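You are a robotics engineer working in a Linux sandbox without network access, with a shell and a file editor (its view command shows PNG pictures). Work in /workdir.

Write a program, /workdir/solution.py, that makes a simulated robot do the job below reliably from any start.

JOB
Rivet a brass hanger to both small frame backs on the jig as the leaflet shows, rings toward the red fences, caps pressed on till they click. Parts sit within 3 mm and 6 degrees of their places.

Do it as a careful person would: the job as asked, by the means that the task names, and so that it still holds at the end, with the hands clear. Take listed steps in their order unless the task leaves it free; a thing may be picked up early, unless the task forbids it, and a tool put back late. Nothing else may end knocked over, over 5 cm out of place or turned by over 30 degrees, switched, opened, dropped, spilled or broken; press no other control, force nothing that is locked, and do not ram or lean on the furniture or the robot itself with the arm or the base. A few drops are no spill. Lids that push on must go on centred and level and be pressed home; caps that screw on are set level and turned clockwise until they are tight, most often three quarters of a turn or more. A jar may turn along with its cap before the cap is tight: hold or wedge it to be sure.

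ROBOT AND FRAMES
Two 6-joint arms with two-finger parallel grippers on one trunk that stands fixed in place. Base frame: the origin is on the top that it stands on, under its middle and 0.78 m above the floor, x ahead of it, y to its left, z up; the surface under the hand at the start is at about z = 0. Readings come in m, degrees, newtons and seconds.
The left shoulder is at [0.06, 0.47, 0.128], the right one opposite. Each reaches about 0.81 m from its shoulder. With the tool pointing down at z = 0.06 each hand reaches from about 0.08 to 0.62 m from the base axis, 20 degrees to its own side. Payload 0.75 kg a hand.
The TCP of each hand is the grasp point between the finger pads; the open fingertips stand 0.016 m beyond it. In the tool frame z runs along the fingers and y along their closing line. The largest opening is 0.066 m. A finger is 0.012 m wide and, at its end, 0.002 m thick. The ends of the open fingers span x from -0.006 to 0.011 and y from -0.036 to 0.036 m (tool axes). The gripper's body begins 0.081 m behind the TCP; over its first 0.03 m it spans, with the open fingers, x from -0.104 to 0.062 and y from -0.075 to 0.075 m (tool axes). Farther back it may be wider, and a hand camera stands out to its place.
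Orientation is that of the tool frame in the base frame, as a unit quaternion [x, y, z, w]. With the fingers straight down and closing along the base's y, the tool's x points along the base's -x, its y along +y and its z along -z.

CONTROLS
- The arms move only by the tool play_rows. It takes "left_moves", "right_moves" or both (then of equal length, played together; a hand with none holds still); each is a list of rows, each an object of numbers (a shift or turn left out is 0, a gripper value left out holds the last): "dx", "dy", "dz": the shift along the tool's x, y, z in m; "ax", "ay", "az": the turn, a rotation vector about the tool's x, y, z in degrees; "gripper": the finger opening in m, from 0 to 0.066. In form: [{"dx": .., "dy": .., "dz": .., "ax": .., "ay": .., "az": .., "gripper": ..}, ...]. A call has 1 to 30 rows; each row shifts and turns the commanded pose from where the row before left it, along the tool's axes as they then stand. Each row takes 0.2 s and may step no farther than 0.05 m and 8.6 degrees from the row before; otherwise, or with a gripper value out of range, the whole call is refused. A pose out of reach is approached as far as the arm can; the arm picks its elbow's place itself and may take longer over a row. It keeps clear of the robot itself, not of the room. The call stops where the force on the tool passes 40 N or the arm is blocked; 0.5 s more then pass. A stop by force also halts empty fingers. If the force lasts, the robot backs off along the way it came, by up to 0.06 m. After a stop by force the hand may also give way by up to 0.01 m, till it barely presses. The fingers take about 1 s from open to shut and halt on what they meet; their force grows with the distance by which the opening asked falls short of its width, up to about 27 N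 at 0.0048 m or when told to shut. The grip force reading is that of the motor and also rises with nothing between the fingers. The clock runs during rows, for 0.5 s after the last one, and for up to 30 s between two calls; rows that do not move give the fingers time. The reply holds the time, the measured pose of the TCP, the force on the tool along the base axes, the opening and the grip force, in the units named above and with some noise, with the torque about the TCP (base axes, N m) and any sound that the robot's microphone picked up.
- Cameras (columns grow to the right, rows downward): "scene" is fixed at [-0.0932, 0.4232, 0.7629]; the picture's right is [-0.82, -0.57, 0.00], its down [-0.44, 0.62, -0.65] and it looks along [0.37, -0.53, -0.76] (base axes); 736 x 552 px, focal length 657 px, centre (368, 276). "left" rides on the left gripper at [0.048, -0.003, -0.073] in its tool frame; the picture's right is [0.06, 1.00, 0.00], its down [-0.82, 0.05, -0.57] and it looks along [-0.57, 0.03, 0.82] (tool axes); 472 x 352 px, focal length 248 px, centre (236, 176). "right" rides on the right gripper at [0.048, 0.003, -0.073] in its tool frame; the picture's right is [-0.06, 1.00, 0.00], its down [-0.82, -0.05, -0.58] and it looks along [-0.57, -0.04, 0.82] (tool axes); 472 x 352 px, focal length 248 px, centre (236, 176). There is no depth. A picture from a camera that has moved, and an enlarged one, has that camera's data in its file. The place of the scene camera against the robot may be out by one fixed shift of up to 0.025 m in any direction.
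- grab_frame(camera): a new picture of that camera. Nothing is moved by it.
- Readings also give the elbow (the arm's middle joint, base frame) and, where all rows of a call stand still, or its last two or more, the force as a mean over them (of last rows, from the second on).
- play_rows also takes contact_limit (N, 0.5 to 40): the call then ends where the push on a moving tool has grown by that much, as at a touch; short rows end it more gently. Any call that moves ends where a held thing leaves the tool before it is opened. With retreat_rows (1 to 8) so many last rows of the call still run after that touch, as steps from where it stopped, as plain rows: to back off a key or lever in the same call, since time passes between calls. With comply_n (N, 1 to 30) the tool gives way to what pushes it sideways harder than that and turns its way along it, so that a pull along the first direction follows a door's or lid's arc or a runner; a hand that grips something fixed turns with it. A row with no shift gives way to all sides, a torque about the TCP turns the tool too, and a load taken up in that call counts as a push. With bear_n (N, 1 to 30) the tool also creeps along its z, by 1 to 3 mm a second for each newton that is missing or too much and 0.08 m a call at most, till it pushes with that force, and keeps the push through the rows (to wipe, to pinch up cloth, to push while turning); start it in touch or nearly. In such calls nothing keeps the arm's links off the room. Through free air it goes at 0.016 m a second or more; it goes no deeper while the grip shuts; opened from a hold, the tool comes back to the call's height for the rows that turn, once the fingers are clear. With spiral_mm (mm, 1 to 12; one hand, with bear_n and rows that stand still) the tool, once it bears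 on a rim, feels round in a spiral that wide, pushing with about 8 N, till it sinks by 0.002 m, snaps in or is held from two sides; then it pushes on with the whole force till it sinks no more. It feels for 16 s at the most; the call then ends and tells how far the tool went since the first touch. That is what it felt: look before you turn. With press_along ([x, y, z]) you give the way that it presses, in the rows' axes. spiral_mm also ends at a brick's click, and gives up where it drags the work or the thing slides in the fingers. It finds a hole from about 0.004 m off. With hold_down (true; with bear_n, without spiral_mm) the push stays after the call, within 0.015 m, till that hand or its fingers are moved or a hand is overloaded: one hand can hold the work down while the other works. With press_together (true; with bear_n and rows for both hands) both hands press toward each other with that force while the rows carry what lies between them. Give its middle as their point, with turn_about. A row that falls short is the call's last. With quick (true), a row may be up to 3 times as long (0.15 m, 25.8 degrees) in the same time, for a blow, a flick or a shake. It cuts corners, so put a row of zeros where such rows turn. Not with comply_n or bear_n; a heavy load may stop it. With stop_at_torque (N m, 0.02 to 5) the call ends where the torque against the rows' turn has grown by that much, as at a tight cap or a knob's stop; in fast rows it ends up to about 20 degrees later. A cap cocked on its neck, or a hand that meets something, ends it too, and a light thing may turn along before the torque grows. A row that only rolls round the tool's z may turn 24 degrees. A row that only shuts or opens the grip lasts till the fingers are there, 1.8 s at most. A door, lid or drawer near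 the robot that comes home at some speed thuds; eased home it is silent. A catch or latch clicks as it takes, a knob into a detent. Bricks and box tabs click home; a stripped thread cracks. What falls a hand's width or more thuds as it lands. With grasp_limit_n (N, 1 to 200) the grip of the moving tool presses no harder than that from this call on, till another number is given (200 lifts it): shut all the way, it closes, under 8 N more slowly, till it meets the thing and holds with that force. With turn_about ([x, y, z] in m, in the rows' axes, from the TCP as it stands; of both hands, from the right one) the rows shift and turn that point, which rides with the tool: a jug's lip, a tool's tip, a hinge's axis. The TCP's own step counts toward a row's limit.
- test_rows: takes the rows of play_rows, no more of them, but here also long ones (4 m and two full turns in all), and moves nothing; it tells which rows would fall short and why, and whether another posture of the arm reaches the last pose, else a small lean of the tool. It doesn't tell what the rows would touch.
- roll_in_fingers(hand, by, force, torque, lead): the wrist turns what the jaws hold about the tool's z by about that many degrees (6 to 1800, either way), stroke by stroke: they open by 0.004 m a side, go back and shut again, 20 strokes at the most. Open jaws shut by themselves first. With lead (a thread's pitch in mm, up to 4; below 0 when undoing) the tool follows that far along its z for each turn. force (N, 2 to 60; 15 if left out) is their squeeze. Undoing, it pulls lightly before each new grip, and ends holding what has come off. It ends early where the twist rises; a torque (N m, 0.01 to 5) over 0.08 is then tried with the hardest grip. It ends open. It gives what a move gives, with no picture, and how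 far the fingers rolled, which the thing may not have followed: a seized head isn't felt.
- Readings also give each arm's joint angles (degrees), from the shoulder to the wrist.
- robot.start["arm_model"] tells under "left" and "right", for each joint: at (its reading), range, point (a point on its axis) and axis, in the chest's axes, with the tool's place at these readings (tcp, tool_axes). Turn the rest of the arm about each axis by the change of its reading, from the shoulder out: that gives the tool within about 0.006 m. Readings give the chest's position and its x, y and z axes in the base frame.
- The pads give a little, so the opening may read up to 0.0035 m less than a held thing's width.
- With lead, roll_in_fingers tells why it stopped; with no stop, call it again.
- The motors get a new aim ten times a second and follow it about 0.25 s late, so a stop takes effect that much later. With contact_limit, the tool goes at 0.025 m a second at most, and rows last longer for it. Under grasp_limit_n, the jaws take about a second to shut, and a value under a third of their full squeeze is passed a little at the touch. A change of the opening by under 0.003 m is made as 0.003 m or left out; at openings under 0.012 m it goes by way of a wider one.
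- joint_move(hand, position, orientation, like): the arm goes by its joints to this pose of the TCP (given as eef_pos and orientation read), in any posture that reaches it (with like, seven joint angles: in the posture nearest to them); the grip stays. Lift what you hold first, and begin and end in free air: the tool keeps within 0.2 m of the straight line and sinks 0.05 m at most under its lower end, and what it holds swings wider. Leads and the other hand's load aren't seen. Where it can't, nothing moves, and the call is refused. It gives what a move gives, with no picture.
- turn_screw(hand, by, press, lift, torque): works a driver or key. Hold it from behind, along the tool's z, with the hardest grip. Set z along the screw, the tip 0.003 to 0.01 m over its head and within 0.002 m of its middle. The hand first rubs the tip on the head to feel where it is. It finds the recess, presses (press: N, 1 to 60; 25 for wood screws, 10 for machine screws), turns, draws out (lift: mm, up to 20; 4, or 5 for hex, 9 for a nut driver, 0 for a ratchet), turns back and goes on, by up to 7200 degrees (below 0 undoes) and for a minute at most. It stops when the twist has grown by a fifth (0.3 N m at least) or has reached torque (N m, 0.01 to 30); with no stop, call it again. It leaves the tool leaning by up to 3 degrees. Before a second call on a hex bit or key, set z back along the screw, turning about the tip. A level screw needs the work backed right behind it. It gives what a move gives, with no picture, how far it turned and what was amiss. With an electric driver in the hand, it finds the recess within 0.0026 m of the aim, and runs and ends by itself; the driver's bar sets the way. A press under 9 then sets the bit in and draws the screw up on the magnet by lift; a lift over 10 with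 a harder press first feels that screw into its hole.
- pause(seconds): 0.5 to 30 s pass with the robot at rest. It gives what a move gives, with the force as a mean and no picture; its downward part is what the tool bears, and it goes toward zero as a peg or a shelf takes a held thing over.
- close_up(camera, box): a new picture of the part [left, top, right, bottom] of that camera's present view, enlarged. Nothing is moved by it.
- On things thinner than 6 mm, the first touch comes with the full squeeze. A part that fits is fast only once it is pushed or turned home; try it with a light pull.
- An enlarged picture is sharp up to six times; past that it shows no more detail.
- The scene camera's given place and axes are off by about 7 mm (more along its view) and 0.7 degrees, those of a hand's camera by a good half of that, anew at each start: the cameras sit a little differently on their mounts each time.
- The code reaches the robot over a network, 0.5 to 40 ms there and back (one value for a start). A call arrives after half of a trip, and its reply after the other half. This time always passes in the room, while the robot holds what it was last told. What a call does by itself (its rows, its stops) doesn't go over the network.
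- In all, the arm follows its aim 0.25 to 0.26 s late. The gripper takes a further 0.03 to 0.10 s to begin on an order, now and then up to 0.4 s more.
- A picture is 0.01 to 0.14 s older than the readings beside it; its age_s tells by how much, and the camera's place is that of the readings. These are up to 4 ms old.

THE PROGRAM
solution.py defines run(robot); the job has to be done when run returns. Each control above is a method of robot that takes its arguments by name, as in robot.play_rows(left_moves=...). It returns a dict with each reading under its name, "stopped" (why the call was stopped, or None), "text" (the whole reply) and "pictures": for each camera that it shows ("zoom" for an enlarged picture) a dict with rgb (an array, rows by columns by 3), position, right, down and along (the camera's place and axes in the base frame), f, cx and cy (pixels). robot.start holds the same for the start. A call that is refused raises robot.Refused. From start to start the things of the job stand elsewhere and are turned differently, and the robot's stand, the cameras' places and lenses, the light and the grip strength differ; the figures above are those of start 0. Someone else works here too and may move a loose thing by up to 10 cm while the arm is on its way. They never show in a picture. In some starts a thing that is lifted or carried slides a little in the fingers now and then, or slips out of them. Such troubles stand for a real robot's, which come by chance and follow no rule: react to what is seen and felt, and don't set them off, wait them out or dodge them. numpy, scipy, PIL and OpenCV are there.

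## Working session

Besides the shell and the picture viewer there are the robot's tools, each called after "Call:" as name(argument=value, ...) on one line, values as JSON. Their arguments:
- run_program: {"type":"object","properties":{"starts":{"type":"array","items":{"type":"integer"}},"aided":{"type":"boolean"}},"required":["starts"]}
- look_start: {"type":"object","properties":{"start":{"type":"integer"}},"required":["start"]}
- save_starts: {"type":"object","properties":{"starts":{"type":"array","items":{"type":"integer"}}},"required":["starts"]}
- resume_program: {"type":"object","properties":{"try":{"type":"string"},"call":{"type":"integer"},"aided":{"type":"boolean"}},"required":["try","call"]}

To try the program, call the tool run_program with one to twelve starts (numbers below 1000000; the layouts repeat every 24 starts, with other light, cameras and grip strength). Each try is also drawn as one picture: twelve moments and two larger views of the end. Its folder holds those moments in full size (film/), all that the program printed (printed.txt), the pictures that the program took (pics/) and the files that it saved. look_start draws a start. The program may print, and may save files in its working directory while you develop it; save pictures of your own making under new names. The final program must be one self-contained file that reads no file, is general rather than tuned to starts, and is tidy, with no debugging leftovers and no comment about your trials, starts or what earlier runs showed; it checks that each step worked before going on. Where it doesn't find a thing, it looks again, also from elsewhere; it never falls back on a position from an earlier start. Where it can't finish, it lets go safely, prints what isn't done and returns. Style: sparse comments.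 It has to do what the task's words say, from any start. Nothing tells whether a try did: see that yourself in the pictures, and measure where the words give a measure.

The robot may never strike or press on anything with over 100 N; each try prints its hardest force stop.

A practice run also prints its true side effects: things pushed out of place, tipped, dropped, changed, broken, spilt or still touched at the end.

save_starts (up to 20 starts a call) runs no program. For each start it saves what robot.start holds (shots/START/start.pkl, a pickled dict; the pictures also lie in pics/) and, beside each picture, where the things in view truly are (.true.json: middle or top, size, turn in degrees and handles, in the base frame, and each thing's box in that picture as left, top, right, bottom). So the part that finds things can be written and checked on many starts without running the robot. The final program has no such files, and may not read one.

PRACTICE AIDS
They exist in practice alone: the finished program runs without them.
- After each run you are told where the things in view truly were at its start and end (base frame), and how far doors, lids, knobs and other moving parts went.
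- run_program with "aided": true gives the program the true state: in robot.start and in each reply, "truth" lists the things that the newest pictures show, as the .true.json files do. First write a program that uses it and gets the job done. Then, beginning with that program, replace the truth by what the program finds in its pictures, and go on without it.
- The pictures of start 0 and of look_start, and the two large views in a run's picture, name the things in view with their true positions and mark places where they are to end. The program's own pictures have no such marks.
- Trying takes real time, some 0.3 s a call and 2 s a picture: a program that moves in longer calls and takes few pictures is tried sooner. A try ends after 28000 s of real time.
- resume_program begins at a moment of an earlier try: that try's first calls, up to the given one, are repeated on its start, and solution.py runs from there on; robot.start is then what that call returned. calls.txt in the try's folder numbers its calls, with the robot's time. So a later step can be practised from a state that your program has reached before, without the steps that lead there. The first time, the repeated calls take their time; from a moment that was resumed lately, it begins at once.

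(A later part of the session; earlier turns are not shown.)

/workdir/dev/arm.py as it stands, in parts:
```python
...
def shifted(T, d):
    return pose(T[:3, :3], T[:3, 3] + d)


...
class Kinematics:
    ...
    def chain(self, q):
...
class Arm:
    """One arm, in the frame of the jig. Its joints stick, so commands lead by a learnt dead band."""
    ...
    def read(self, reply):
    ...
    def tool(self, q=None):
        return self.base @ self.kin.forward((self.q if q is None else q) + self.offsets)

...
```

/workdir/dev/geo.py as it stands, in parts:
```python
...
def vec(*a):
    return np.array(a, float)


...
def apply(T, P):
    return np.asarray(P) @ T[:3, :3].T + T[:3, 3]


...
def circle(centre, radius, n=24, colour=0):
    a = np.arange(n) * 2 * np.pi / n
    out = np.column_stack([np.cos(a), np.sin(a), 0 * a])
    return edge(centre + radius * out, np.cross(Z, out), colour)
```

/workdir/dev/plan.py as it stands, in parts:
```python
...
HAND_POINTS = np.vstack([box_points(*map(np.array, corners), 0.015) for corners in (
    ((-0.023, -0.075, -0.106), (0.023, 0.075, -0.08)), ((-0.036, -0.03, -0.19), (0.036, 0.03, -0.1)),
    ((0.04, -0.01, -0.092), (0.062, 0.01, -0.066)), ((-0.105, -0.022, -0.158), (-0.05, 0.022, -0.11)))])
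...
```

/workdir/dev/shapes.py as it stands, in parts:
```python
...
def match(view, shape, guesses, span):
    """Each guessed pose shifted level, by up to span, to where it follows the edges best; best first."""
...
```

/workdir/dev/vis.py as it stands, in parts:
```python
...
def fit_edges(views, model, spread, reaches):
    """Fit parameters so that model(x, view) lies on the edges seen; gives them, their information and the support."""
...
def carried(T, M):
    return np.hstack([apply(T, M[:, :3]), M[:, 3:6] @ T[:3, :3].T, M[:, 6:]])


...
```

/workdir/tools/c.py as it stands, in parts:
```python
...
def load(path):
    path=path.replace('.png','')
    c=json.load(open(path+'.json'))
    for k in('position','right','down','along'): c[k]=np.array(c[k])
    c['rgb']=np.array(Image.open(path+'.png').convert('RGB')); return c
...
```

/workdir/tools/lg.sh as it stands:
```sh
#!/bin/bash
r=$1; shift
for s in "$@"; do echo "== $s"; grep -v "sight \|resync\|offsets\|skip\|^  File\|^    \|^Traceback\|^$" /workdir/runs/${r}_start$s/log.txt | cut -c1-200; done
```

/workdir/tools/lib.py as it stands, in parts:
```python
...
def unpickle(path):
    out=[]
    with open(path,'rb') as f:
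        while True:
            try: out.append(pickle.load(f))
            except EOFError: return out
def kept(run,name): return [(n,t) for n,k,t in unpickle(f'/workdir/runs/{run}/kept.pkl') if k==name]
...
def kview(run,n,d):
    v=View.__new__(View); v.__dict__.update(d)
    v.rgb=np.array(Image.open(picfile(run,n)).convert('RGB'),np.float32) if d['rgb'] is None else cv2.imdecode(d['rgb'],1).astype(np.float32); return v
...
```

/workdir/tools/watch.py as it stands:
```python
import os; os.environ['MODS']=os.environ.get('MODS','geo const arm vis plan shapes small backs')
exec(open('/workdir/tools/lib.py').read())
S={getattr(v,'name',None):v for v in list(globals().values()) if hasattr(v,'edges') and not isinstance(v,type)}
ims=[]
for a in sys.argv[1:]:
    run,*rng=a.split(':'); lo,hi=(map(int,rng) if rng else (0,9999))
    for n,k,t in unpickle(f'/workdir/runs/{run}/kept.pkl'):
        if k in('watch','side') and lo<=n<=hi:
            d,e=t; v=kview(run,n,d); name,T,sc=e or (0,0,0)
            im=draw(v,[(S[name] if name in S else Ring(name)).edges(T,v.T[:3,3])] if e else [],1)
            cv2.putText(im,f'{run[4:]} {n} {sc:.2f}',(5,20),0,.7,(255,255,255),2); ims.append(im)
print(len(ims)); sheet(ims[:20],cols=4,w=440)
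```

Call:
run_program(starts=[0,7,2,11], aided=true)

```text
start 0: the program ran to its end; ended at 398 s after 179 calls; force stops 0; side effects: none; picture: runs/018_start0/film.png
truly, at the start (base frame, m): press rivet middle [0.117, 0.177, 0.005], turned 89.0 degrees; small frame back middle [0.285, 0.145, 0.05], turned -90.0 degrees; brass hanger middle [0.284, 0.242, 0.027], turned -90.0 degrees; press rivet middle [0.184, -0.428, 0.005], turned 1.0 degrees; small frame back middle [0.285, -0.265, 0.05], turned 90.0 degrees; brass hanger middle [0.283, -0.362, 0.027], turned -90.0 degrees; rivet cap middle [0.355, 0.085, 0.017], turned -70.0 degrees; rivet cap middle [0.384, -0.259, 0.017], turned 86.0 degrees; riveting jig middle [0.285, -0.06, 0.035], turned -90.0 degrees; riveting board middle [0.285, -0.06, 0.024], turned -90.0 degrees; riveting leaflet middle [0.54, -0.16, 0.133], turned -90.0 degrees; mortar crumb middle [0.437, 0.209, -0.004], turned -90.0 degrees; rubber stamp middle [0.21, 0.34, 0.039], turned -75.0 degrees; tile shard middle [0.391, 0.403, -0.004], turned -90.0 degrees; mortar lump middle [0.445, 0.409, -0.002], turned -90.0 degrees; tile shard middle [0.512, 0.117, -0.004], turned -90.0 degrees
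truly, at the end (base frame, m): press rivet middle [0.325, 0.005, 0.053], turned -163.0 degrees; small frame back middle [0.284, 0.005, 0.05], turned -90.0 degrees; brass hanger middle [0.284, 0.242, 0.027], turned -90.0 degrees; press rivet middle [0.184, -0.428, 0.005], turned 1.0 degrees; small frame back middle [0.285, -0.253, 0.05], turned -81.0 degrees; brass hanger middle [0.283, -0.362, 0.027], turned -90.0 degrees; rivet cap middle [0.355, 0.085, 0.017], turned -70.0 degrees; rivet cap middle [0.384, -0.259, 0.017], turned 86.0 degrees; riveting board middle [0.285, -0.06, 0.024], turned -90.0 degrees; riveting jig middle [0.285, -0.06, 0.035], turned -90.0 degrees; rubber stamp middle [0.21, 0.34, 0.039], turned -75.0 degrees; tile shard middle [0.391, 0.403, -0.004], turned -90.0 degrees; mortar crumb middle [0.437, 0.209, -0.004], turned -90.0 degrees; riveting leaflet middle [0.54, -0.16, 0.133], turned -90.0 degrees

start 7: the program ran to its end; ended at 423 s after 190 calls; force stops 0; side effects: none; picture: runs/018_start7/film.png
truly, at the start (base frame, m): press rivet middle [0.197, 0.021, 0.019], turned 74.0 degrees; small frame back middle [0.335, 0.145, 0.05], turned -90.0 degrees; brass hanger middle [0.334, 0.242, 0.027], turned -90.0 degrees; press rivet middle [0.201, -0.099, 0.019], turned -51.0 degrees; small frame back middle [0.335, -0.265, 0.05], turned 90.0 degrees; brass hanger middle [0.333, -0.362, 0.027], turned -90.0 degrees; rivet cap middle [0.484, 0.087, 0.005], turned -95.0 degrees; rivet cap middle [0.405, -0.208, 0.017], turned 82.0 degrees; riveting jig middle [0.335, -0.06, 0.035], turned -90.0 degrees; riveting board middle [0.335, -0.06, 0.024], turned -90.0 degrees; riveting leaflet middle [0.59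, -0.16, 0.133], turned -90.0 degrees; rubber stamp middle [0.26, 0.34, 0.039], turned -75.0 degrees; mortar crumb middle [0.487, 0.209, -0.004], turned -90.0 degrees; tile shard middle [0.562, 0.117, -0.004], turned -90.0 degrees; tile shard middle [0.441, 0.403, -0.004], turned -90.0 degrees; split rivet middle [0.468, -0.485, 0.012], turned -136.0 degrees
truly, at the end (base frame, m): small frame back middle [0.334, 0.004, 0.05], turned -89.0 degrees; brass hanger middle [0.334, 0.242, 0.027], turned -90.0 degrees; press rivet middle [0.375, -0.124, 0.053], turned -31.0 degrees; small frame back middle [0.328, -0.252, 0.05], turned -78.0 degrees; brass hanger middle [0.334, -0.362, 0.027], turned -90.0 degrees; rivet cap middle [0.405, -0.208, 0.017], turned 82.0 degrees; riveting jig middle [0.335, -0.06, 0.035], turned -90.0 degrees; riveting board middle [0.335, -0.06, 0.024], turned -90.0 degrees; split rivet middle [0.45, -0.492, 0.015], turned 66.0 degrees; split rivet middle [0.468, -0.485, 0.012], turned -136.0 degrees; split rivet middle [0.453, -0.5, 0.012], turned -124.0 degrees; split rivet middle [0.472, -0.497, 0.014], turned 159.0 degrees; split rivet middle [0.464, -0.516, 0.014], turned -159.0 degrees; split rivet middle [0.475, -0.514, 0.012], turned 130.0 degrees; riveting leaflet middle [0.59, -0.16, 0.133], turned -90.0 degrees; picture hanger middle [0.55, -0.447, 0.013], turned 147.0 degrees

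start 2: the program ran to its end; ended at 325 s after 145 calls; force stops 0; side effects: none; picture: runs/018_start2/film.png
truly, at the start (base frame, m): press rivet middle [0.309, 0.083, 0.019], turned 169.0 degrees; small frame back middle [0.285, 0.145, 0.05], turned -90.0 degrees; brass hanger middle [0.284, 0.242, 0.027], turned -90.0 degrees; press rivet middle [0.173, -0.232, 0.019], turned -21.0 degrees; small frame back middle [0.285, -0.265, 0.05], turned 90.0 degrees; brass hanger middle [0.283, -0.362, 0.027], turned -90.0 degrees; rivet cap middle [0.4, 0.096, 0.017], turned 156.0 degrees; riveting jig middle [0.285, -0.06, 0.035], turned -90.0 degrees; mortar crumb middle [0.437, 0.209, -0.004], turned -90.0 degrees; riveting board middle [0.285, -0.06, 0.024], turned -90.0 degrees; rubber stamp middle [0.21, 0.34, 0.039], turned -75.0 degrees; tile shard middle [0.512, 0.117, -0.004], turned -90.0 degrees; riveting leaflet middle [0.54, -0.16, 0.133], turned -90.0 degrees; tile shard middle [0.391, 0.403, -0.004], turned -90.0 degrees; mortar lump middle [0.445, 0.409, -0.002], turned -90.0 degrees; mortar lump middle [0.397, 0.474, 0.004], turned -90.0 degrees
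truly, at the end (base frame, m): small frame back middle [0.285, 0.003, 0.058], turned -90.0 degrees; brass hanger middle [0.284, 0.242, 0.027], turned -90.0 degrees; press rivet middle [0.325, -0.123, 0.053], turned 38.0 degrees; small frame back middle [0.274, -0.239, 0.049], turned -62.0 degrees; rivet cap middle [0.4, 0.096, 0.017], turned 156.0 degrees; rivet cap middle [0.393, -0.232, 0.017], turned -161.0 degrees; rubber stamp middle [0.21, 0.34, 0.039], turned -75.0 degrees; ink pad middle [0.24, 0.49, 0.008], turned -90.0 degrees; tile shard middle [0.391, 0.403, -0.004], turned -90.0 degrees; mortar lump middle [0.397, 0.474, 0.004], turned -90.0 degrees; mortar lump middle [0.445, 0.409, -0.002], turned -90.0 degrees; riveting jig middle [0.285, -0.06, 0.035], turned -90.0 degrees; riveting leaflet middle [0.54, -0.16, 0.133], turned -90.0 degrees; riveting board middle [0.285, -0.06, 0.024], turned -90.0 degrees; mortar lump middle [0.538, 0.439, 0.011], turned -90.0 degrees; tile shard middle [0.523, 0.534, -0.004], turned -90.0 degrees

start 11: the program ran to its end; ended at 319 s after 135 calls; force stops 0; side effects: none; picture: runs/018_start11/film.png
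truly, at the start (base frame, m): press rivet middle [0.154, 0.317, 0.005], turned 0.0 degrees; small frame back middle [0.285, 0.145, 0.05], turned -90.0 degrees; brass hanger middle [0.284, 0.242, 0.027], turned -90.0 degrees; press rivet middle [0.186, -0.269, 0.019], turned 96.0 degrees; small frame back middle [0.285, -0.265, 0.05], turned 90.0 degrees; brass hanger middle [0.284, -0.362, 0.027], turned -90.0 degrees; rivet cap middle [0.44, 0.263, -0.002], turned 116.0 degrees; rivet cap middle [0.351, -0.204, 0.017], turned -102.0 degrees; riveting jig middle [0.285, -0.06, 0.035], turned -90.0 degrees; riveting board middle [0.285, -0.06, 0.024], turned -90.0 degrees; riveting leaflet middle [0.54, -0.16, 0.133], turned -90.0 degrees; rubber stamp middle [0.21, 0.34, 0.039], turned -75.0 degrees; tile shard middle [0.512, 0.118, -0.004], turned -90.0 degrees; mortar crumb middle [0.437, 0.209, -0.004], turned -90.0 degrees; tile shard middle [0.391, 0.403, -0.004], turned -90.0 degrees; ink pad middle [0.24, 0.49, 0.008], turned -90.0 degrees
truly, at the end (base frame, m): press rivet middle [0.157, 0.317, 0.005], turned -1.0 degrees; small frame back middle [0.283, 0.004, 0.05], turned -89.0 degrees; brass hanger middle [0.284, 0.242, 0.027], turned -90.0 degrees; press rivet middle [0.325, -0.124, 0.053], turned 24.0 degrees; small frame back middle [0.273, -0.238, 0.049], turned -63.0 degrees; brass hanger middle [0.284, -0.362, 0.027], turned -90.0 degrees; rivet cap middle [0.44, 0.263, -0.002], turned 116.0 degrees; rivet cap middle [0.261, -0.201, 0.017], turned -128.0 degrees; rubber stamp middle [0.213, 0.339, 0.039], turned -73.0 degrees; ink pad middle [0.24, 0.49, 0.008], turned -90.0 degrees; tile shard middle [0.391, 0.403, -0.004], turned -90.0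 degrees; mortar lump middle [0.397, 0.474, 0.004], turned -90.0 degrees; mortar lump middle [0.445, 0.409, -0.002], turned -90.0 degrees; riveting jig middle [0.285, -0.06, 0.035], turned -90.0 degrees; riveting leaflet middle [0.54, -0.16, 0.133], turned -90.0 degrees; riveting board middle [0.285, -0.06, 0.024], turned -90.0 degrees
```

```bash
cd /workdir; tools/lg.sh 018 0 7 2 11
```

```text
== 0
[49] pick left rivet 112 -178 -40 seen 0.39 [ 0.33 -0.   -1.08]
[50] poise 0 [0.23 0.03 0.1 ] elbow 129
[52] at 0.44 [-0.2   0.21  0.31] hand [-0.81 -0.17  0.83]
[55] in hand 0.42 width 0.005 [3.24 3.09 1.33] [-0.56 -0.15  1.74]
[58] poise 0 [-0.39  0.79 -0.41] elbow 72
[59] aright 12 [-0.02  0.06  0.05] [-0.36  0.1   0.34]
[62] rest 0.49896497 0.10268974064700827
[65] pick left rivet 0 285 0 seen 0.55 [ 1.53  0.47 -0.09]
[67] poise 1 [-0.41  0.17  0.06] elbow 70
[69] at 0.55 [-0.1   0.21  0.44] hand [ 0.29 -0.58  0.06]
[72] in hand 0.42 width 0.0048 [-1.06 -0.08 -0.22] [-3.88 -2.91 -0.09]
[74] target 0.83 [-0.12  0.02  0.19]
[75] in hand 0.44 width 0.0048 [ 0.01  0.09 -0.54] [-4.17 -5.04  0.09]
[78] poise 1 [-0.18 -0.14  0.41] elbow 59
[79] down [ 0.44  0.17 -0.56] [-6.19 10.47  0.08]
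[82] after 0.67 [ 0.44 -0.04 -1.94] 0.5
[85] Traceback (most recent call last):
IndexError: list index out of range
[89] back 0.8 [0.01 0.4 ] [ -0.49 205.39  47.72] 0.0
[91] rivet 0.70535386 [40.03 63.95 45.99] 0.7905904798323741
[94] before [ 0.22 -1.97  0.45] [-0.14  0.02 -0.28] [112.51  16.18 152.46 -94.56  82.3  -98.26] [1.2  3.91 3.44]
[96] in [ 1.3   0.14 -0.29] [-0.02  0.41  0.21] [-0.13  3.91  3.48]
[98] shut 0.0019 [ 1.21 -0.16 -0.38] [0.4  2.96 2.15]
[100] up 0.0019 [ 0.31  0.34 -6.24]
[104] held 0.81 0.48 [ 8.05 -2.68  3.04] [-2.1   7.33  1.72] hole [ 0.03 -1.19  0.02] [ 7.71 -1.51 16.04]
[104] slope 8.0
[107] held 0.81 0.46 [-0.09  0.62  0.15] [-0.39  7.46 -0.47] hole [ 0.51 -0.65  0.02] [-0.22 -0.49 13.67]
[107] slope 7.5
[109] poise 0 [ 0.26  0.02 -0.75] elbow 124
[111] down [-0.76 -0.64 -1.44] [1.08 5.09 2.79] tips [-75.91  99.41  73.78]
[116] out [-111.98  116.62   77.06] [-0.72 -5.85 -5.41]
[125] back 0.79 [0.02 0.41] [   0.63 -205.12   47.74] -179.9
[128] pinned [-0.42  0.28  5.18] [ 0.11  0.12 -0.02] [-1.58 -0.24 18.88]
[130] turned [2.64 1.71 4.47] [ 0.95 -0.86  0.67] [2.59 1.19 4.26]
[136] back 0.75 [0.6  0.02] [  -1.14 -184.93   47.99] 18.3
[140] pinned [1.21 1.54 4.57] [ 0.47 -0.32  0.54] [-2.44 -2.6  16.01]
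[141] turned [2.35 3.88 4.48] [ 0.64 -0.85  0.35] [4.52 4.56 5.46]
[147] back 0.77 [0.42 0.01] [   0.88 -193.52   48.01] 8.9
[150] rivet 0.21648233 [ 39.29 -63.53  46.06] 2.707630472305175
[153] before [ 2.08  0.32 26.38] [ 0.29 -0.59 -0.19] [ 119.89   10.56  150.73  -70.71   88.31 -107.2 ] [0.5 1.4 2.4]
[155] in [-37.06  -5.91  31.16] [ 0.28 -0.59 -0.2 ] [-0.1  1.4  2.9]
[157] shut 0.0 [-37.21  -5.77  30.14] [-0.29  0.82  2.34]
[159] up 0.0 [ 0.86  0.   -4.61]
[163] held 0.42 0.01 [3.75 3.45 1.14] [2.86 7.47 1.88] hole [ 2.85  0.68 -0.  ] [ 6.18  4.74 18.43]
[163] slope 8.5
[166] held 0.41 0.01 [ 2.02 -0.67  0.73] [1.55 5.32 4.54] hole [ 3.8  -1.19  0.  ] [ 7.12  0.44 13.06]
[166] slope 6.5
[169] poise 1 [ 0.01  0.27 -0.02] elbow 105
[171] down [-0.92 -0.02  4.32] [ 1.66 -5.41  2.4 ] tips [-117.98  -36.06   85.15]
[176] out [-143.09  -36.15   76.79] [ 2.3 -5.5  3.1]
[179] Traceback (most recent call last):
<run_path>.Trouble: no clear way for the right hand
== 7
[52] pick left rivet 0 300 0 seen 0.75 [ 0.05 -0.11  0.24]
[54] poise 1 [ 0.13  0.78 -0.06] elbow 86
[56] at 0.66 [-0.05 -0.13 -0.39] hand [-0.   -0.39 -0.8 ]
[59] in hand 0.46 width 0.0049 [-0.05 -0.3  -0.  ] [ 0.58  0.37 -0.  ]
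[62] target 0.82 [0.09 0.01 0.06]
[63] in hand 0.47 width 0.0049 [-0.45  0.17  0.67] [-0.84 -0.34 -0.02]
[66] poise 1 [-0.32 -0.22 -0.1 ] elbow 46
[67] down [-0.51 -0.04 -2.95] [-7.25 11.4  -1.08]
[70] after 0.62 [-0.28 -0.13 -2.14] 0.7
[76] pick right rivet 0 30 0 seen 0.72 [-0.03  0.39  0.31]
[81] poise 4 [-0.35  0.5  -0.37] elbow 104
[83] at 0.67 [ 0.31 -0.2   0.21] hand [-0.02  1.07  0.27]
[86] in hand 0.6 width 0.0049 [-0.02  0.25 -0.8 ] [-2.49 -5.7  -0.08]
[88] target 0.83 [-0.12 -0.19  0.17]
[89] in hand 0.75 width 0.0049 [ 0.29  0.02 -1.33] [ 4.3  -8.44  0.85]
[95] poise 4 [-0.5  -0.25  0.21] elbow 74
[96] down [0.42 0.48 0.55] [-7.52 -8.77  5.17]
[104] poise 7 [-0.02 -0.24 -0.47] elbow 74
[105] down [ 0.52 -0.11  0.63] [-5.37 -6.92  4.93]
[107] poise 1 [ 0.29 -0.43  0.22] elbow 74
[108] down [ 0.7  -0.06  0.69] [-5.75 -6.89  4.51]
[112] poise 3 [-0.26  0.28 -0.9 ] elbow 74
[113] down [0.43 0.52 0.43] [-6.59 -7.6   3.55]
[116] after 0.74 [ 0.63  0.09 -2.15] 0.5
[121] back 0.8 [0.42 0.02] [  0.07 205.04  47.7 ] -0.0
[123] rivet 0.7291018 [40.18 64.12 46.07] 0.9247490414102568
[126] before [ 0.   -1.36  0.75] [ 0.09 -0.1  -0.34] [  95.67   15.2   156.04 -105.98   81.16  -97.89] [0.25 3.59 3.58]
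[128] in [-0.5   0.45 -0.8 ] [-0.39 -0.03 -0.02] [-1.39  3.78  3.32]
[130] shut 0.002 [-0.11  0.14 -1.09] [-0.74  3.43  2.33]
[132] up 0.002 [-0.25 -0.18 -6.67]
[136] held 0.87 0.46 [ 3.74 -1.21  6.46] [-2.3   6.18  0.53] hole [ 0.04 -1.34  0.02] [ 5.07  0.75 22.06]
[136] slope 8.0
[139] held 0.84 0.49 [ 0.01  1.24 -0.01] [-0.1   7.77  0.31] hole [ 0.44 -0.78  0.02] [ 1.25  0.79 11.29]
[139] slope 8.0
[143] poise 2 [-0.1   0.28  0.14] elbow 124
[145] down [-0.41 -0.13 -1.45] [0.36 5.32 2.97] tips [-73.19  96.66  72.42]
[150] out [-109.93  112.97   76.  ] [ 0.1  -5.77 -5.52]
[159] back 0.86 [0.02 0.47] [   0.09 -205.01   47.83] -180.0
[162] pinned [-0.03 -0.11  5.13] [ 0.33 -0.3   0.08] [-3.73 -2.9  12.96]
[164] turned [1.6  0.29 4.39] [ 0.8  -0.65  0.22] [4.72 3.1  0.53]
[170] back 0.4 [0.59 0.01] [ -24.55 -175.86   48.04] 29.8
[174] pinned [0.78 0.68 4.83] [ 0.13 -0.42  0.13] [-2.86 -3.17 14.56]
[175] turned [1.54 1.05 4.46] [ 0.44 -0.75  0.44] [4.54 3.65 0.03]
[181] back 0.79 [0.6  0.02] [ -14.35 -182.05   47.88] 23.9
[185] pinned [2.08 0.22 4.47] [ 0.44 -0.56 -0.09] [-1.3  -3.35 16.42]
[186] turned [1.41 2.01 4.09] [ 0.46 -0.76 -0.18] [3.66 2.75 0.91]
[190] rivet 0.6612431 [ 40.19 -64.47  46.  ] 1.224587435047022
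[190] Traceback (most recent call last):
<run_path>.Trouble: the end of the frame back is out of reach
== 2
[47] pick left rivet 0 270 -30 seen 0.88 [ 0.04 -0.03  0.05]
[54] poise 6 [-0.25  0.61  0.39] elbow 57
[56] at 0.81 [-0.01 -0.14 -0.01] hand [0.08 1.09 0.34]
[59] in hand 0.17 width 0.0048 [-0.3  -0.01 -0.04] [-1.54 -1.87 -0.89]
[62] target 0.8 [-0.16 -0.32  0.03]
[63] in hand 0.11 width 0.0048 [ 0.03  0.   -0.07] [1.91 1.92 1.08]
[63] Traceback (most recent call last):
<run_path>.Trouble: the rivet is not in the hand
[67] pick right rivet 0 0 10 seen 0.66 [ 0.25 -0.14  0.4 ]
[70] poise 2 [-0.11 -0.64 -0.1 ] elbow 137
[72] at 0.54 [-0.33 -0.06  0.08] hand [ 0.42 -1.13 -0.74]
[75] in hand 0.52 width 0.0048 [-0.08  0.03  0.04] [ 0.18 -0.1  -0.04]
[78] target 0.76 [ 0.02 -0.06  0.24]
[79] in hand 0.53 width 0.0048 [ 0.36  0.04 -1.38] [ 0.34 -4.94 -0.07]
[85] poise 4 [-0.41  0.    0.35] elbow 99
[86] down [-0.24  0.44 -0.82] [-4.61 -6.54  2.93]
[89] after 0.64 [-0.4   0.64 -2.32] 0.6
[95] back 0.86 [0.4  0.01] [  0.1  205.05  47.73] -0.0
[97] rivet 0.18703787 [39.93 63.47 45.99] 1.0608871636718296
[100] before [-0.18  0.35  0.97] [-0.21 -0.27 -0.07] [ 112.46   15.87  152.95  -91.22   82.54 -100.9 ] [0.63 1.33 2.87]
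[102] in [-0.49 -0.11 -2.21] [ 0.26  0.3  -0.05] [-0.38  1.89  1.65]
[104] shut 0.0019 [-0.49 -0.3  -2.51] [0.63 2.29 2.  ]
[106] up 0.0019 [-0.47 -0.01 -5.1 ]
[110] held 0.8 0.47 [ 0.95 -2.43  4.39] [-1.96  6.79  0.13] hole [ 0.14 -1.23  0.02] [ 1.14 -2.44 20.67]
[110] slope 8.0
[113] held 0.8 0.48 [-0.1   1.01  0.27] [-0.49  7.94 -0.14] hole [ 0.12 -1.19  0.02] [-0.28 -1.6  12.09]
[113] slope 8.0
[118] poise 3 [-0.11  0.26 -0.13] elbow 123
[120] down [-0.39 -0.44  0.76] [1.12 4.18 4.12] tips [-71.12  95.87  75.99]
[125] out [-107.01  111.42   76.28] [-0.88 -4.67 -4.8 ]
[134] back 0.82 [0.39 0.02] [   0.24 -204.84   48.14] 180.0
[137] pinned [-1.55 -0.25  4.68] [0.14 0.16 0.26] [-1.07  0.51 14.63]
[139] turned [2.62 0.29 4.32] [ 0.64 -0.8   0.36] [ 1.92  1.52 -0.24]
[145] back 0.27 [0.02 0.01] [  -7.6  -189.35   48.12] 20.0
[145] Traceback (most recent call last):
<run_path>.Trouble: the frame back is not to be seen
== 11
[48] pick left rivet 111 80 -15 seen 0.37 [ 0.18 -0.03  0.26]
[50] poise 1 [-0.46 -0.13  0.61] elbow 160
[52] at 0.56 [ 0.04 -0.    0.04] hand [-0.33 -0.1   3.59]
[55] Traceback (most recent call last):
<run_path>.Trouble: the fingers missed the rivet's waist
[60] pick right rivet 0 180 -40 seen 0.72 [-0.07 -0.04 -0.74]
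[61] poise 0 [0.03 0.09 0.06] elbow 150
[63] at 0.76 [-0.32 -0.09  0.41] hand [ 0.31 -0.61 -0.42]
[66] in hand 0.43 width 0.0046 [-0.09  0.18  0.26] [-0.1   0.02 -0.09]
[69] target 0.7 [-0.02 -0.73  0.02]
[70] in hand 0.55 width 0.0046 [ 0.16 -0.11 -0.33] [0.36 0.01 0.3 ]
[74] poise 2 [0.02 0.17 0.37] elbow 64
[75] down [ 0.11  0.25 -1.8 ] [-4.18 -9.78  0.66]
[78] after 0.81 [ 0.3   0.42 -1.98] 0.4
[84] back 0.86 [0.49 0.01] [  0.46 205.18  47.84] -0.0
[86] rivet 0.21733396 [39.33 63.25 46.  ] 1.0899755807131257
[89] before [ 0.08 -0.23  0.24] [ 0.04 -0.31 -0.2 ] [ 110.73   16.46  153.44  -92.26   83.9  -100.48] [0.37 0.78 2.66]
[91] in [-0.38 -0.02 -0.36] [ 0.27 -0.35 -0.4 ] [-0.25  3.52  2.96]
[93] shut 0.0018 [ 0.13  0.08 -1.75] [0.15 2.22 0.36]
[95] up 0.0018 [-0.54 -1.39 -5.83]
[99] held 0.77 0.43 [4.18 0.14 1.74] [-1.6   6.43  0.56] hole [-1.24 -0.65  0.01] [ 4.96  2.44 22.21]
[99] slope 7.5
[102] held 0.81 0.5 [-0.24 -1.13  2.8 ] [-1.25  7.23  0.03] hole [ 0.17 -1.21  0.02] [ 0.68 -2.36 14.03]
[102] slope 7.5
[108] poise 4 [0.46 0.41 0.44] elbow 123
[110] down [-0.41  0.05 -1.21] [1.13 4.06 2.24] tips [-72.26  96.4   74.09]
[115] out [-108.71  112.42   71.68] [-0.69 -5.36 -5.31]
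[124] back 0.83 [0.01 0.42] [  -0.16 -205.6    48.14] -179.7
[127] pinned [0.29 0.44 5.2 ] [ 0.18 -0.11 -0.1 ] [-0.79 -0.44 18.85]
[129] turned [0.96 1.04 4.38] [ 0.83 -0.87  0.18] [3.04 2.17 0.71]
[135] back 0.3 [0.03 0.01] [  -8.78 -187.56   48.2 ] 20.4
[135] Traceback (most recent call last):
<run_path>.Trouble: the frame back is not to be seen
```

```bash
cd /workdir; python3 tools/watch.py 018_start0:92:118 018_start7:133:152; cat > /tmp/r.py <<'EOF'
import sys,pickle,re
exec(open('/workdir/tools/lib.py').read())
R=unpickle(f'/workdir/runs/{sys.argv[1]}/record.pkl')
for i in map(int,sys.argv[2:]):
    n,k,r=R[i]; print(i,n,{a:(b if not isinstance(b,list) else len(b)) for a,b in k.items()},r['stopped']); print('   ',r['text'][:330].replace('\n',' | '))
EOF
python3 /tmp/r.py 018_start0 152 153 155; python3 /tmp/r.py 018_start11 50 51; python3 - <<'EOF'
import json,glob
seen=set()
for f in glob.glob('/workdir/shots/0/pics/*.true.json'):
    d=json.load(open(f))
    for o in (d if isinstance(d,list) else d.get('things',d)):
        if o['name'] not in seen: seen.add(o['name']); print({k:v for k,v in o.items() if k!='box'})
EOF
```

```text
21
152 play_rows {'right_moves': 12} None
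    clock: 364.5 | left_eef_pos: [0.2705, -0.08, 0.2083] | left_orientation: [0.472, 0.872, -0.055, 0.12] | left_force: [0.8, -0.9, -2.6] | left_mean force: [0.65, -1.11, -2.29] | left_moment: [-0.12, -0.07, -0.01] | left_gripper_width: 0.066 | left_grip_force: 0.0 | left_joint angles: [70.6, 48.2, 0.0, 18.8, -4.5, 98.6, 12.4] | left_elbow: [0.148, 0
153 play_rows {'right_moves': 9} None
    clock: 365.4 | left_eef_pos: [0.2705, -0.08, 0.2086] | left_orientation: [0.472, 0.872, -0.055, 0.12] | left_force: [-0.1, -0.2, -1.9] | left_moment: [-0.12, -0.1, -0.03] | left_gripper_width: 0.066 | left_grip_force: 0.1 | left_joint angles: [70.6, 48.1, 0.0, 18.8, -4.5, 98.6, 12.4] | left_elbow: [0.148, 0.222, 0.2841] | right_eef_pos: [0.1491, 
155 play_rows {'right_moves': 10} None
    clock: 366.1 | left_eef_pos: [0.2704, -0.0802, 0.2087] | left_orientation: [0.472, 0.872, -0.055, 0.12] | left_force: [0.1, -0.6, -2.8] | left_moment: [-0.12, -0.08, -0.02] | left_gripper_width: 0.066 | left_grip_force: 0.0 | left_joint angles: [70.6, 48.1, 0.0, 18.8, -4.5, 98.6, 12.4] | left_elbow: [0.148, 0.222, 0.2841] | right_eef_pos: [0.1492
50 play_rows {'left_moves': 8} None
    clock: 141.4 | left_eef_pos: [0.1559, 0.3317, 0.0205] | left_orientation: [-0.641, 0.757, -0.075, -0.098] | left_force: [-0.3, 0.3, 3.2] | left_mean force: [0.19, -0.73, 3.44] | left_moment: [0.11, 0.1, -0.06] | left_gripper_width: 0.0173 | left_grip_force: 0.1 | left_joint angles: [40.3, -25.2, 0.0, 159.8, 19.6, 40.4, 106.3] | left_elbow: [0.003
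51 play_rows {'left_moves': 7} None
    clock: 143.4 | left_eef_pos: [0.1561, 0.3319, 0.0195] | left_orientation: [-0.643, 0.755, -0.074, -0.102] | left_force: [-0.4, -0.6, 3.0] | left_mean force: [0.36, -0.63, 3.5] | left_moment: [0.08, 0.14, -0.05] | left_gripper_width: 0.0173 | left_grip_force: 0.0 | left_joint angles: [39.8, -24.7, 0.0, 159.8, 20.4, 40.2, 105.5] | left_elbow: [0.00
{'name': 'press rivet', 'centre': [0.117, 0.177, 0.005], 'size': [0.014, 0.014, 0.014], 'yaw': 89.0, 'tilt': 110, 'foot_top_z': [-0.005, 0.015]}
{'name': 'small frame back', 'centre': [0.285, 0.145, 0.05], 'size': [0.1, 0.18, 0.003], 'yaw': -90.0, 'tilt': 0, 'foot_top_z': [0.048, 0.051]}
{'name': 'brass hanger', 'centre': [0.284, 0.242, 0.027], 'size': [0.03, 0.051, 0.006], 'yaw': -90.0, 'tilt': 0, 'foot_top_z': [0.024, 0.03]}
{'name': 'rivet cap', 'centre': [0.355, 0.085, 0.017], 'size': [0.014, 0.014, 0.01], 'yaw': -70.0, 'tilt': 0, 'foot_top_z': [0.012, 0.022]}
{'name': 'riveting jig', 'centre': [0.285, -0.06, 0.035], 'size': [0.24, 0.21, 0.046], 'yaw': -90.0, 'tilt': 0, 'foot_top_z': [0.012, 0.058]}
{'name': 'riveting board', 'centre': [0.285, -0.06, 0.024], 'size': [0.68, 0.28, 0.048], 'yaw': -90.0, 'tilt': 0, 'foot_top_z': [0.0, 0.048]}
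{'name': 'riveting leaflet', 'centre': [0.54, -0.16, 0.133], 'size': [0.42, 0.193, 0.265], 'yaw': -90.0, 'tilt': 0, 'foot_top_z': [0.0, 0.265]}
{'name': 'mortar crumb', 'centre': [0.437, 0.209, -0.004], 'size': [0.016, 0.017, 0.006], 'yaw': -90.0, 'tilt': 0, 'foot_top_z': [-0.007, -0.001]}
{'name': 'rubber stamp', 'centre': [0.21, 0.34, 0.039], 'size': [0.062, 0.032, 0.078], 'yaw': -75.0, 'tilt': 0, 'foot_top_z': [0.0, 0.078], 'handles': [[0.21, 0.34, 0.061]]}
{'name': 'tile shard', 'centre': [0.391, 0.403, -0.004], 'size': [0.083, 0.081, 0.005], 'yaw': -90.0, 'tilt': 0, 'foot_top_z': [-0.007, -0.002]}
{'name': 'mortar lump', 'centre': [0.445, 0.409, -0.002], 'size': [0.028, 0.024, 0.011], 'yaw': -90.0, 'tilt': 0, 'foot_top_z': [-0.007, 0.004]}
```

View /tmp/a.png

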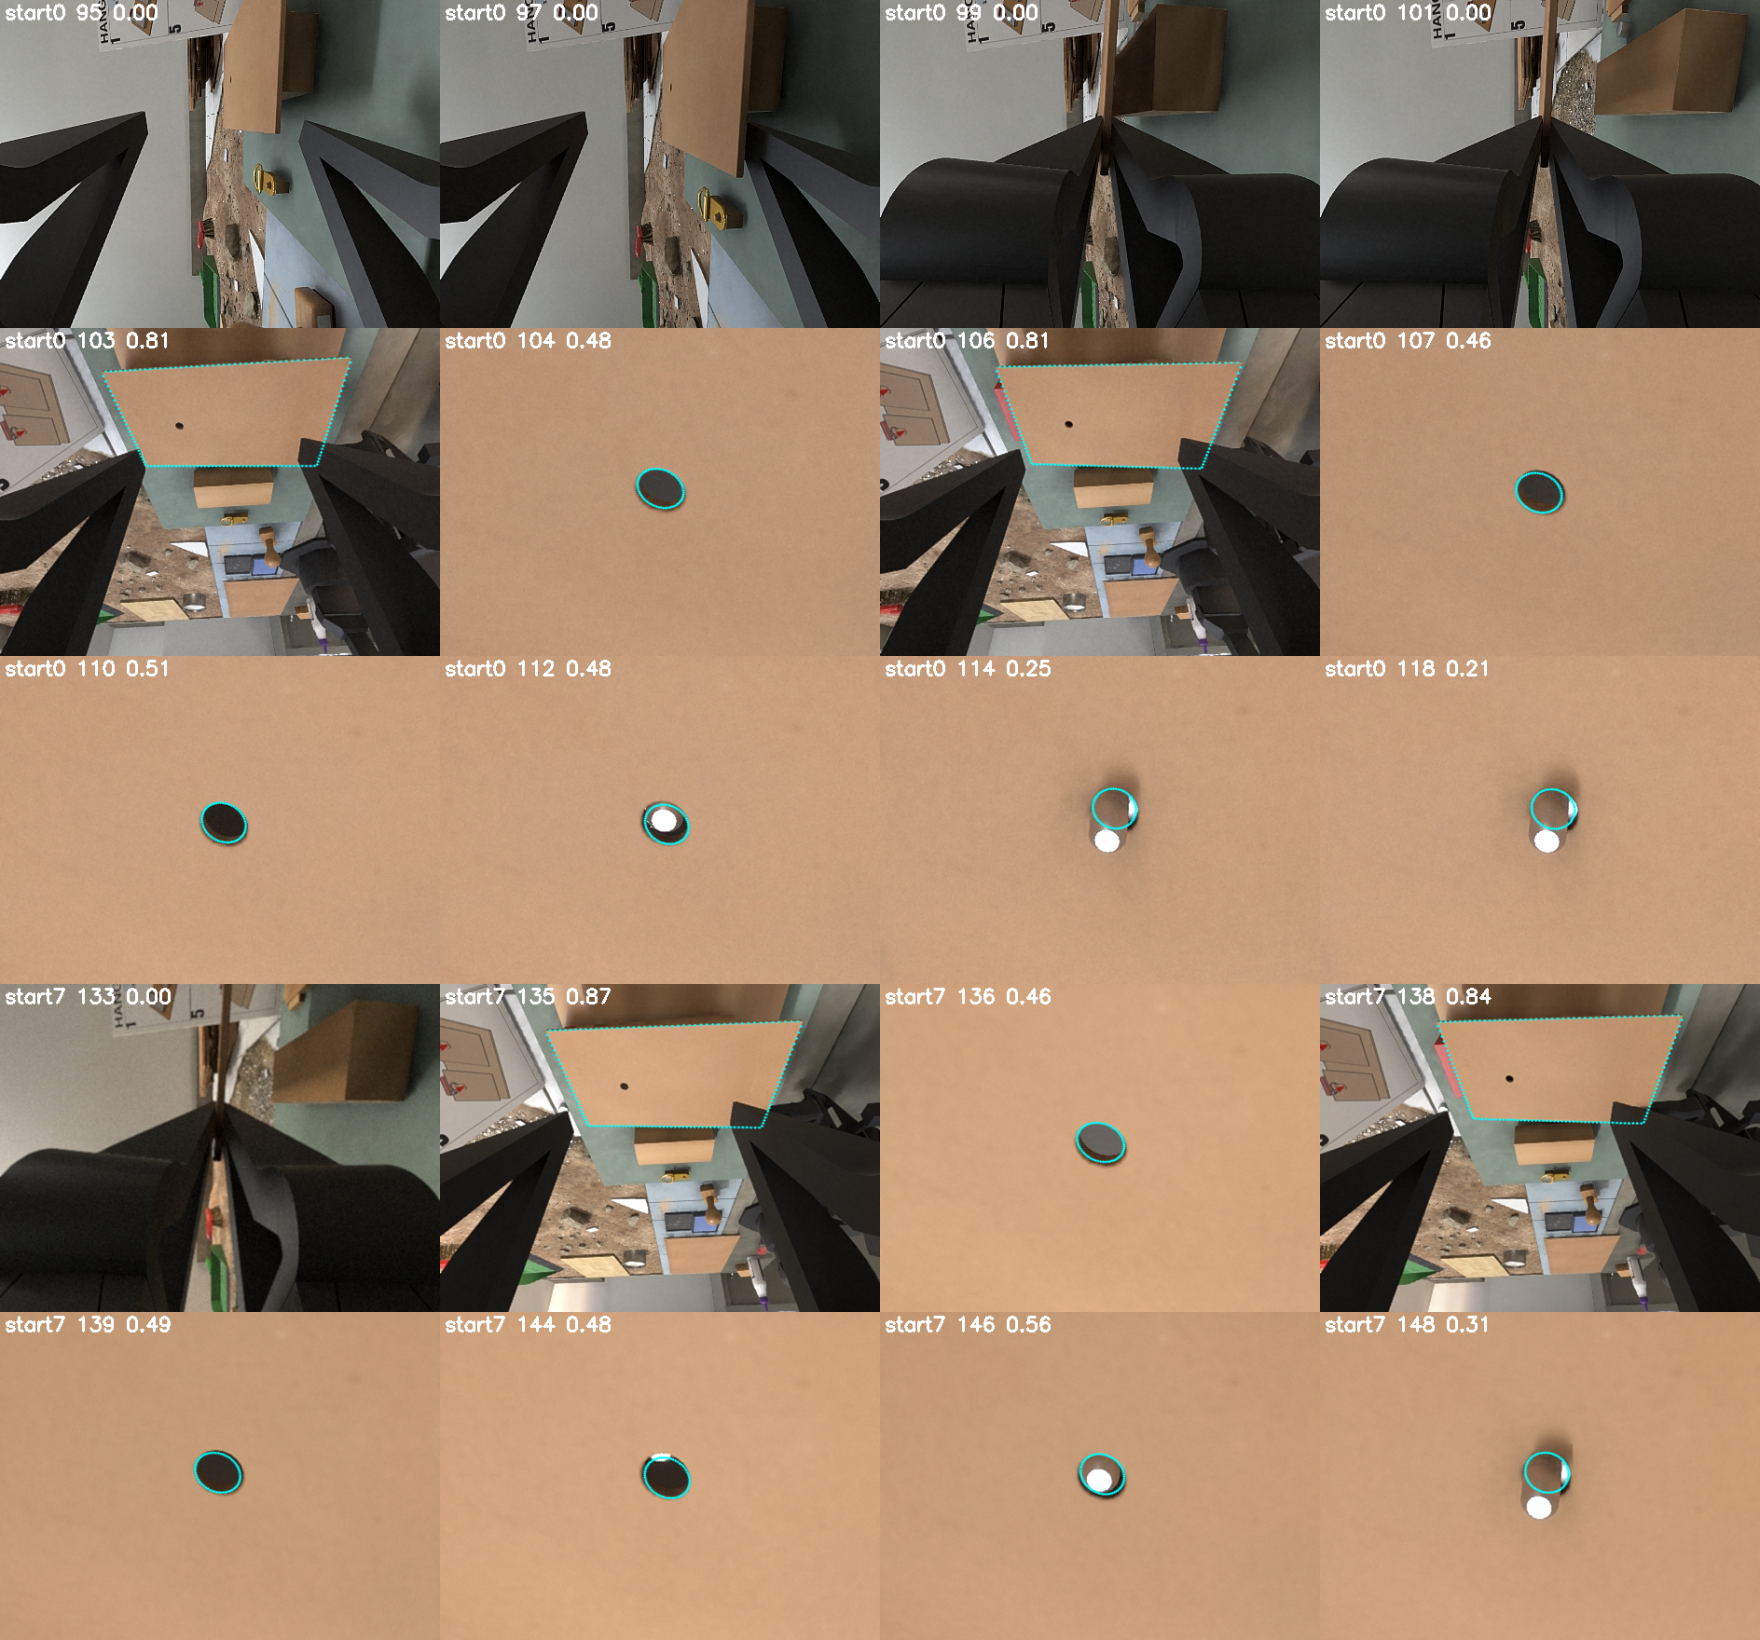

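```bash
cd /workdir; sed -i "s/r\['text'\]\[:330\]/r['text'][r['text'].find('chest axes'):][60:600]/" /tmp/r.py; python3 /tmp/r.py 018_start0 152 153 155; python3 /tmp/r.py 018_start11 50 51
cat > /tmp/h5.py <<'EOF'
import os; os.environ['MODS']='geo const arm vis plan shapes small backs'
exec(open('/workdir/tools/lib.py').read())
for run in ('018_start0','018_start7','018_start2','018_start11'):
  for n,(d,(name,T,sc)) in kept(run,'watch'):
    if name==0.0035 and sc>.38:
        v=kview(run,n,d)
        x,H,sup,c=fit_edges([v],lambda x,v:carried(shifted(T,vec(x[0],x[1],0)),circle(np.zeros(3),.0038+x[2],60)),[.001]*3,(6,4,3,2))
        print(run,n,round(3.8+x[2]*1e3,2),round(sup,2),end='; ')
# all the notes ever given
import glob,collections,re
C=collections.Counter()
for f in glob.glob('/workdir/runs/01[4-8]*/record.pkl'):
    for n,k,r in unpickle(f)[1:]:
        for l in r['text'].split('\n'):
            if not re.match(r'(left|right)_|clock|chest',l): C[re.sub(r'-?[\d.]+','#',l)[:250]]+=1
for l,c in C.most_common(30): print(c,l)
EOF
python3 /tmp/h5.py
```

```text
152 play_rows {'right_moves': 12} None
    0]]
153 play_rows {'right_moves': 9} None
    0]]
155 play_rows {'right_moves': 10} None
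    0]]
50 play_rows {'left_moves': 8} None
    0]]
51 play_rows {'left_moves': 7} None
    0]]
018_start0 89 3.8 0.97; 018_start0 104 3.79 0.77; 018_start0 107 3.79 0.92; 018_start0 110 3.77 0.83; 018_start0 112 3.8 0.8; 018_start0 125 3.88 0.85; 018_start0 135 3.75 0.9; 018_start0 146 3.83 0.8; 018_start7 120 3.82 0.75; 018_start7 136 3.8 0.8; 018_start7 139 3.77 0.78; 018_start7 144 3.81 0.8; 018_start7 146 3.6 0.55; 018_start7 159 3.82 0.88; 018_start7 169 3.73 0.92; 018_start7 180 3.74 0.78; 018_start2 94 3.81 0.82; 018_start2 110 3.78 0.77; 018_start2 113 3.77 0.87; 018_start2 119 3.82 0.9; 018_start2 121 3.91 0.9; 018_start2 123 3.4 0.43; 018_start2 127 3.4 0.45; 018_start2 133 3.8 0.85; 018_start11 83 3.82 0.9; 018_start11 99 3.83 0.85; 018_start11 102 3.77 0.95; 018_start11 109 3.78 0.85; 018_start11 111 3.77 0.87; 018_start11 113 3.78 0.83; 018_start11 117 3.79 0.83; 018_start11 124 3.8 0.83; 734 right joints allow a turn about the tool's z of: [#, #]
611 left joints allow a turn about the tool's z of: [#, #]
425 taken
420 # times; it has an f, cx and cy of its own
4 right hand out of reach, approached as far as the arm can: row # (row #: the arm would meet the robot's body; short by # m and # degrees)
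2 stopped in row # (left hand): the held thing left the tool; the commanded pose is now the measured one
1 left hand out of reach, approached as far as the arm can: row # (row #: the arm would meet the robot's body; short by # m and # degrees)
```

```bash
cd /workdir; cat > /tmp/h6.py <<'EOF'
import os; os.environ['MODS']='geo const arm vis plan shapes small backs'
exec(open('/workdir/tools/lib.py').read())
import glob
for f in sorted(glob.glob('/workdir/runs/01[0-9]*/record.pkl')):
    R=unpickle(f)
    for i,(n,k,r) in enumerate(R[1:],1):
        if 'out of reach' in r['text']:
            side='left' if 'left hand out' in r['text'] else 'right'
            class Rb: start=R[0]
            a=Arm(Rb,side); a.read(r); T=a.tool()
            sh=a.kin.points[0]; P=apply(T,HAND_POINTS); rad=np.linalg.norm((P-sh)[:,:2],axis=1); j=np.argsort(rad)[:3]
            print(f[14:26],i,[l for l in r['text'].split('\n') if 'out of' in l][0][50:],'\n  q',np.degrees(a.q),'tcp',T[:3,3]*1e3,'sh',sh*1e3,'\n  near foot',rad[j]*1e3,P[j,2]*1e3,HAND_POINTS[j[0]]*1e3,'trunk',np.linalg.norm(P[:,:2],axis=1).min(), 'wrist',a.kin.chain(a.q)[1][4]*1e3)
EOF
python3 /tmp/h6.py; grep -rn "test_rows" --include=calls.txt runs | head -3; grep -n "test_rows" -r dev | head
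```

```text
014_start3/r 114 arm can: row 30 (row 30: the arm would meet the robot's body; short by 0.005 m and 0.0 degrees) 
  q [ 18.17 -32.41 150.41   2.87  61.47  49.9 ] tcp [ 205.69 -412.88   72.81] sh [  59.8 -469.9   79.9] 
  near foot [86.   86.03 86.06] [150.73 163.72 176.7 ] [ 23. -75. -80.] trunk 0.4062189695025433 wrist [ 206.49 -421.72  272.33]
018_start0/r 153 arm can: row 2 (row 2: the arm would meet the robot's body; short by 0.009 m and 1.0 degrees) 
  q [ 119.89   10.56  150.73  -70.71   88.31 -107.2 ] tcp [ 149.09 -246.89  101.18] sh [  60.1 -470.1   80. ] 
  near foot [94.6  94.71 94.86] [139.76 125.22 110.69] [-105.   22. -134.] trunk 0.21043620239551494 wrist [ -44.46 -288.29  127.96]
018_start0/r 155 arm can: row 1 (row 1: the arm would meet the robot's body; short by 0.012 m and 1.0 degrees) 
  q [ 119.88   10.57  150.75  -70.71   88.3  -107.19] tcp [ 149.18 -246.99  101.09] sh [  60.1 -470.1   80. ] 
  near foot [94.52 94.63 94.78] [139.71 125.17 110.64] [-105.   22. -134.] trunk 0.21053181264078125 wrist [ -44.38 -288.34  127.9 ]
018_start0/r 176 arm can: row 4 (row 4: the arm would meet the robot's body; short by 0.007 m and 0.0 degrees) 
  q [ 110.12   38.15  103.23  -69.01   99.2  -130.62] tcp [114.5  -83.5   73.71] sh [  60.1 -470.1   80. ] 
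  near foot [290.64 291.48 292.33] [ 71.04  85.59 100.14] [-105.  -22. -110.] trunk 0.030538631201830185 wrist [-84.18 -76.28  92.9 ]
018_start11/ 46 rm can: row 16 (row 16: the arm would meet the robot's body; short by 0.004 m and 6.0 degrees) 
  q [ 44.16 -28.92 152.12  13.65  53.98  79.99] tcp [155.69 323.86  59.27] sh [ 60.  469.8  79.9] 
  near foot [89.61 90.29 90.35] [155.82 153.66 157.98] [ -11.5   75.  -106. ] trunk 0.3124736926233393 wrist [173.4  359.69 254.95]
```

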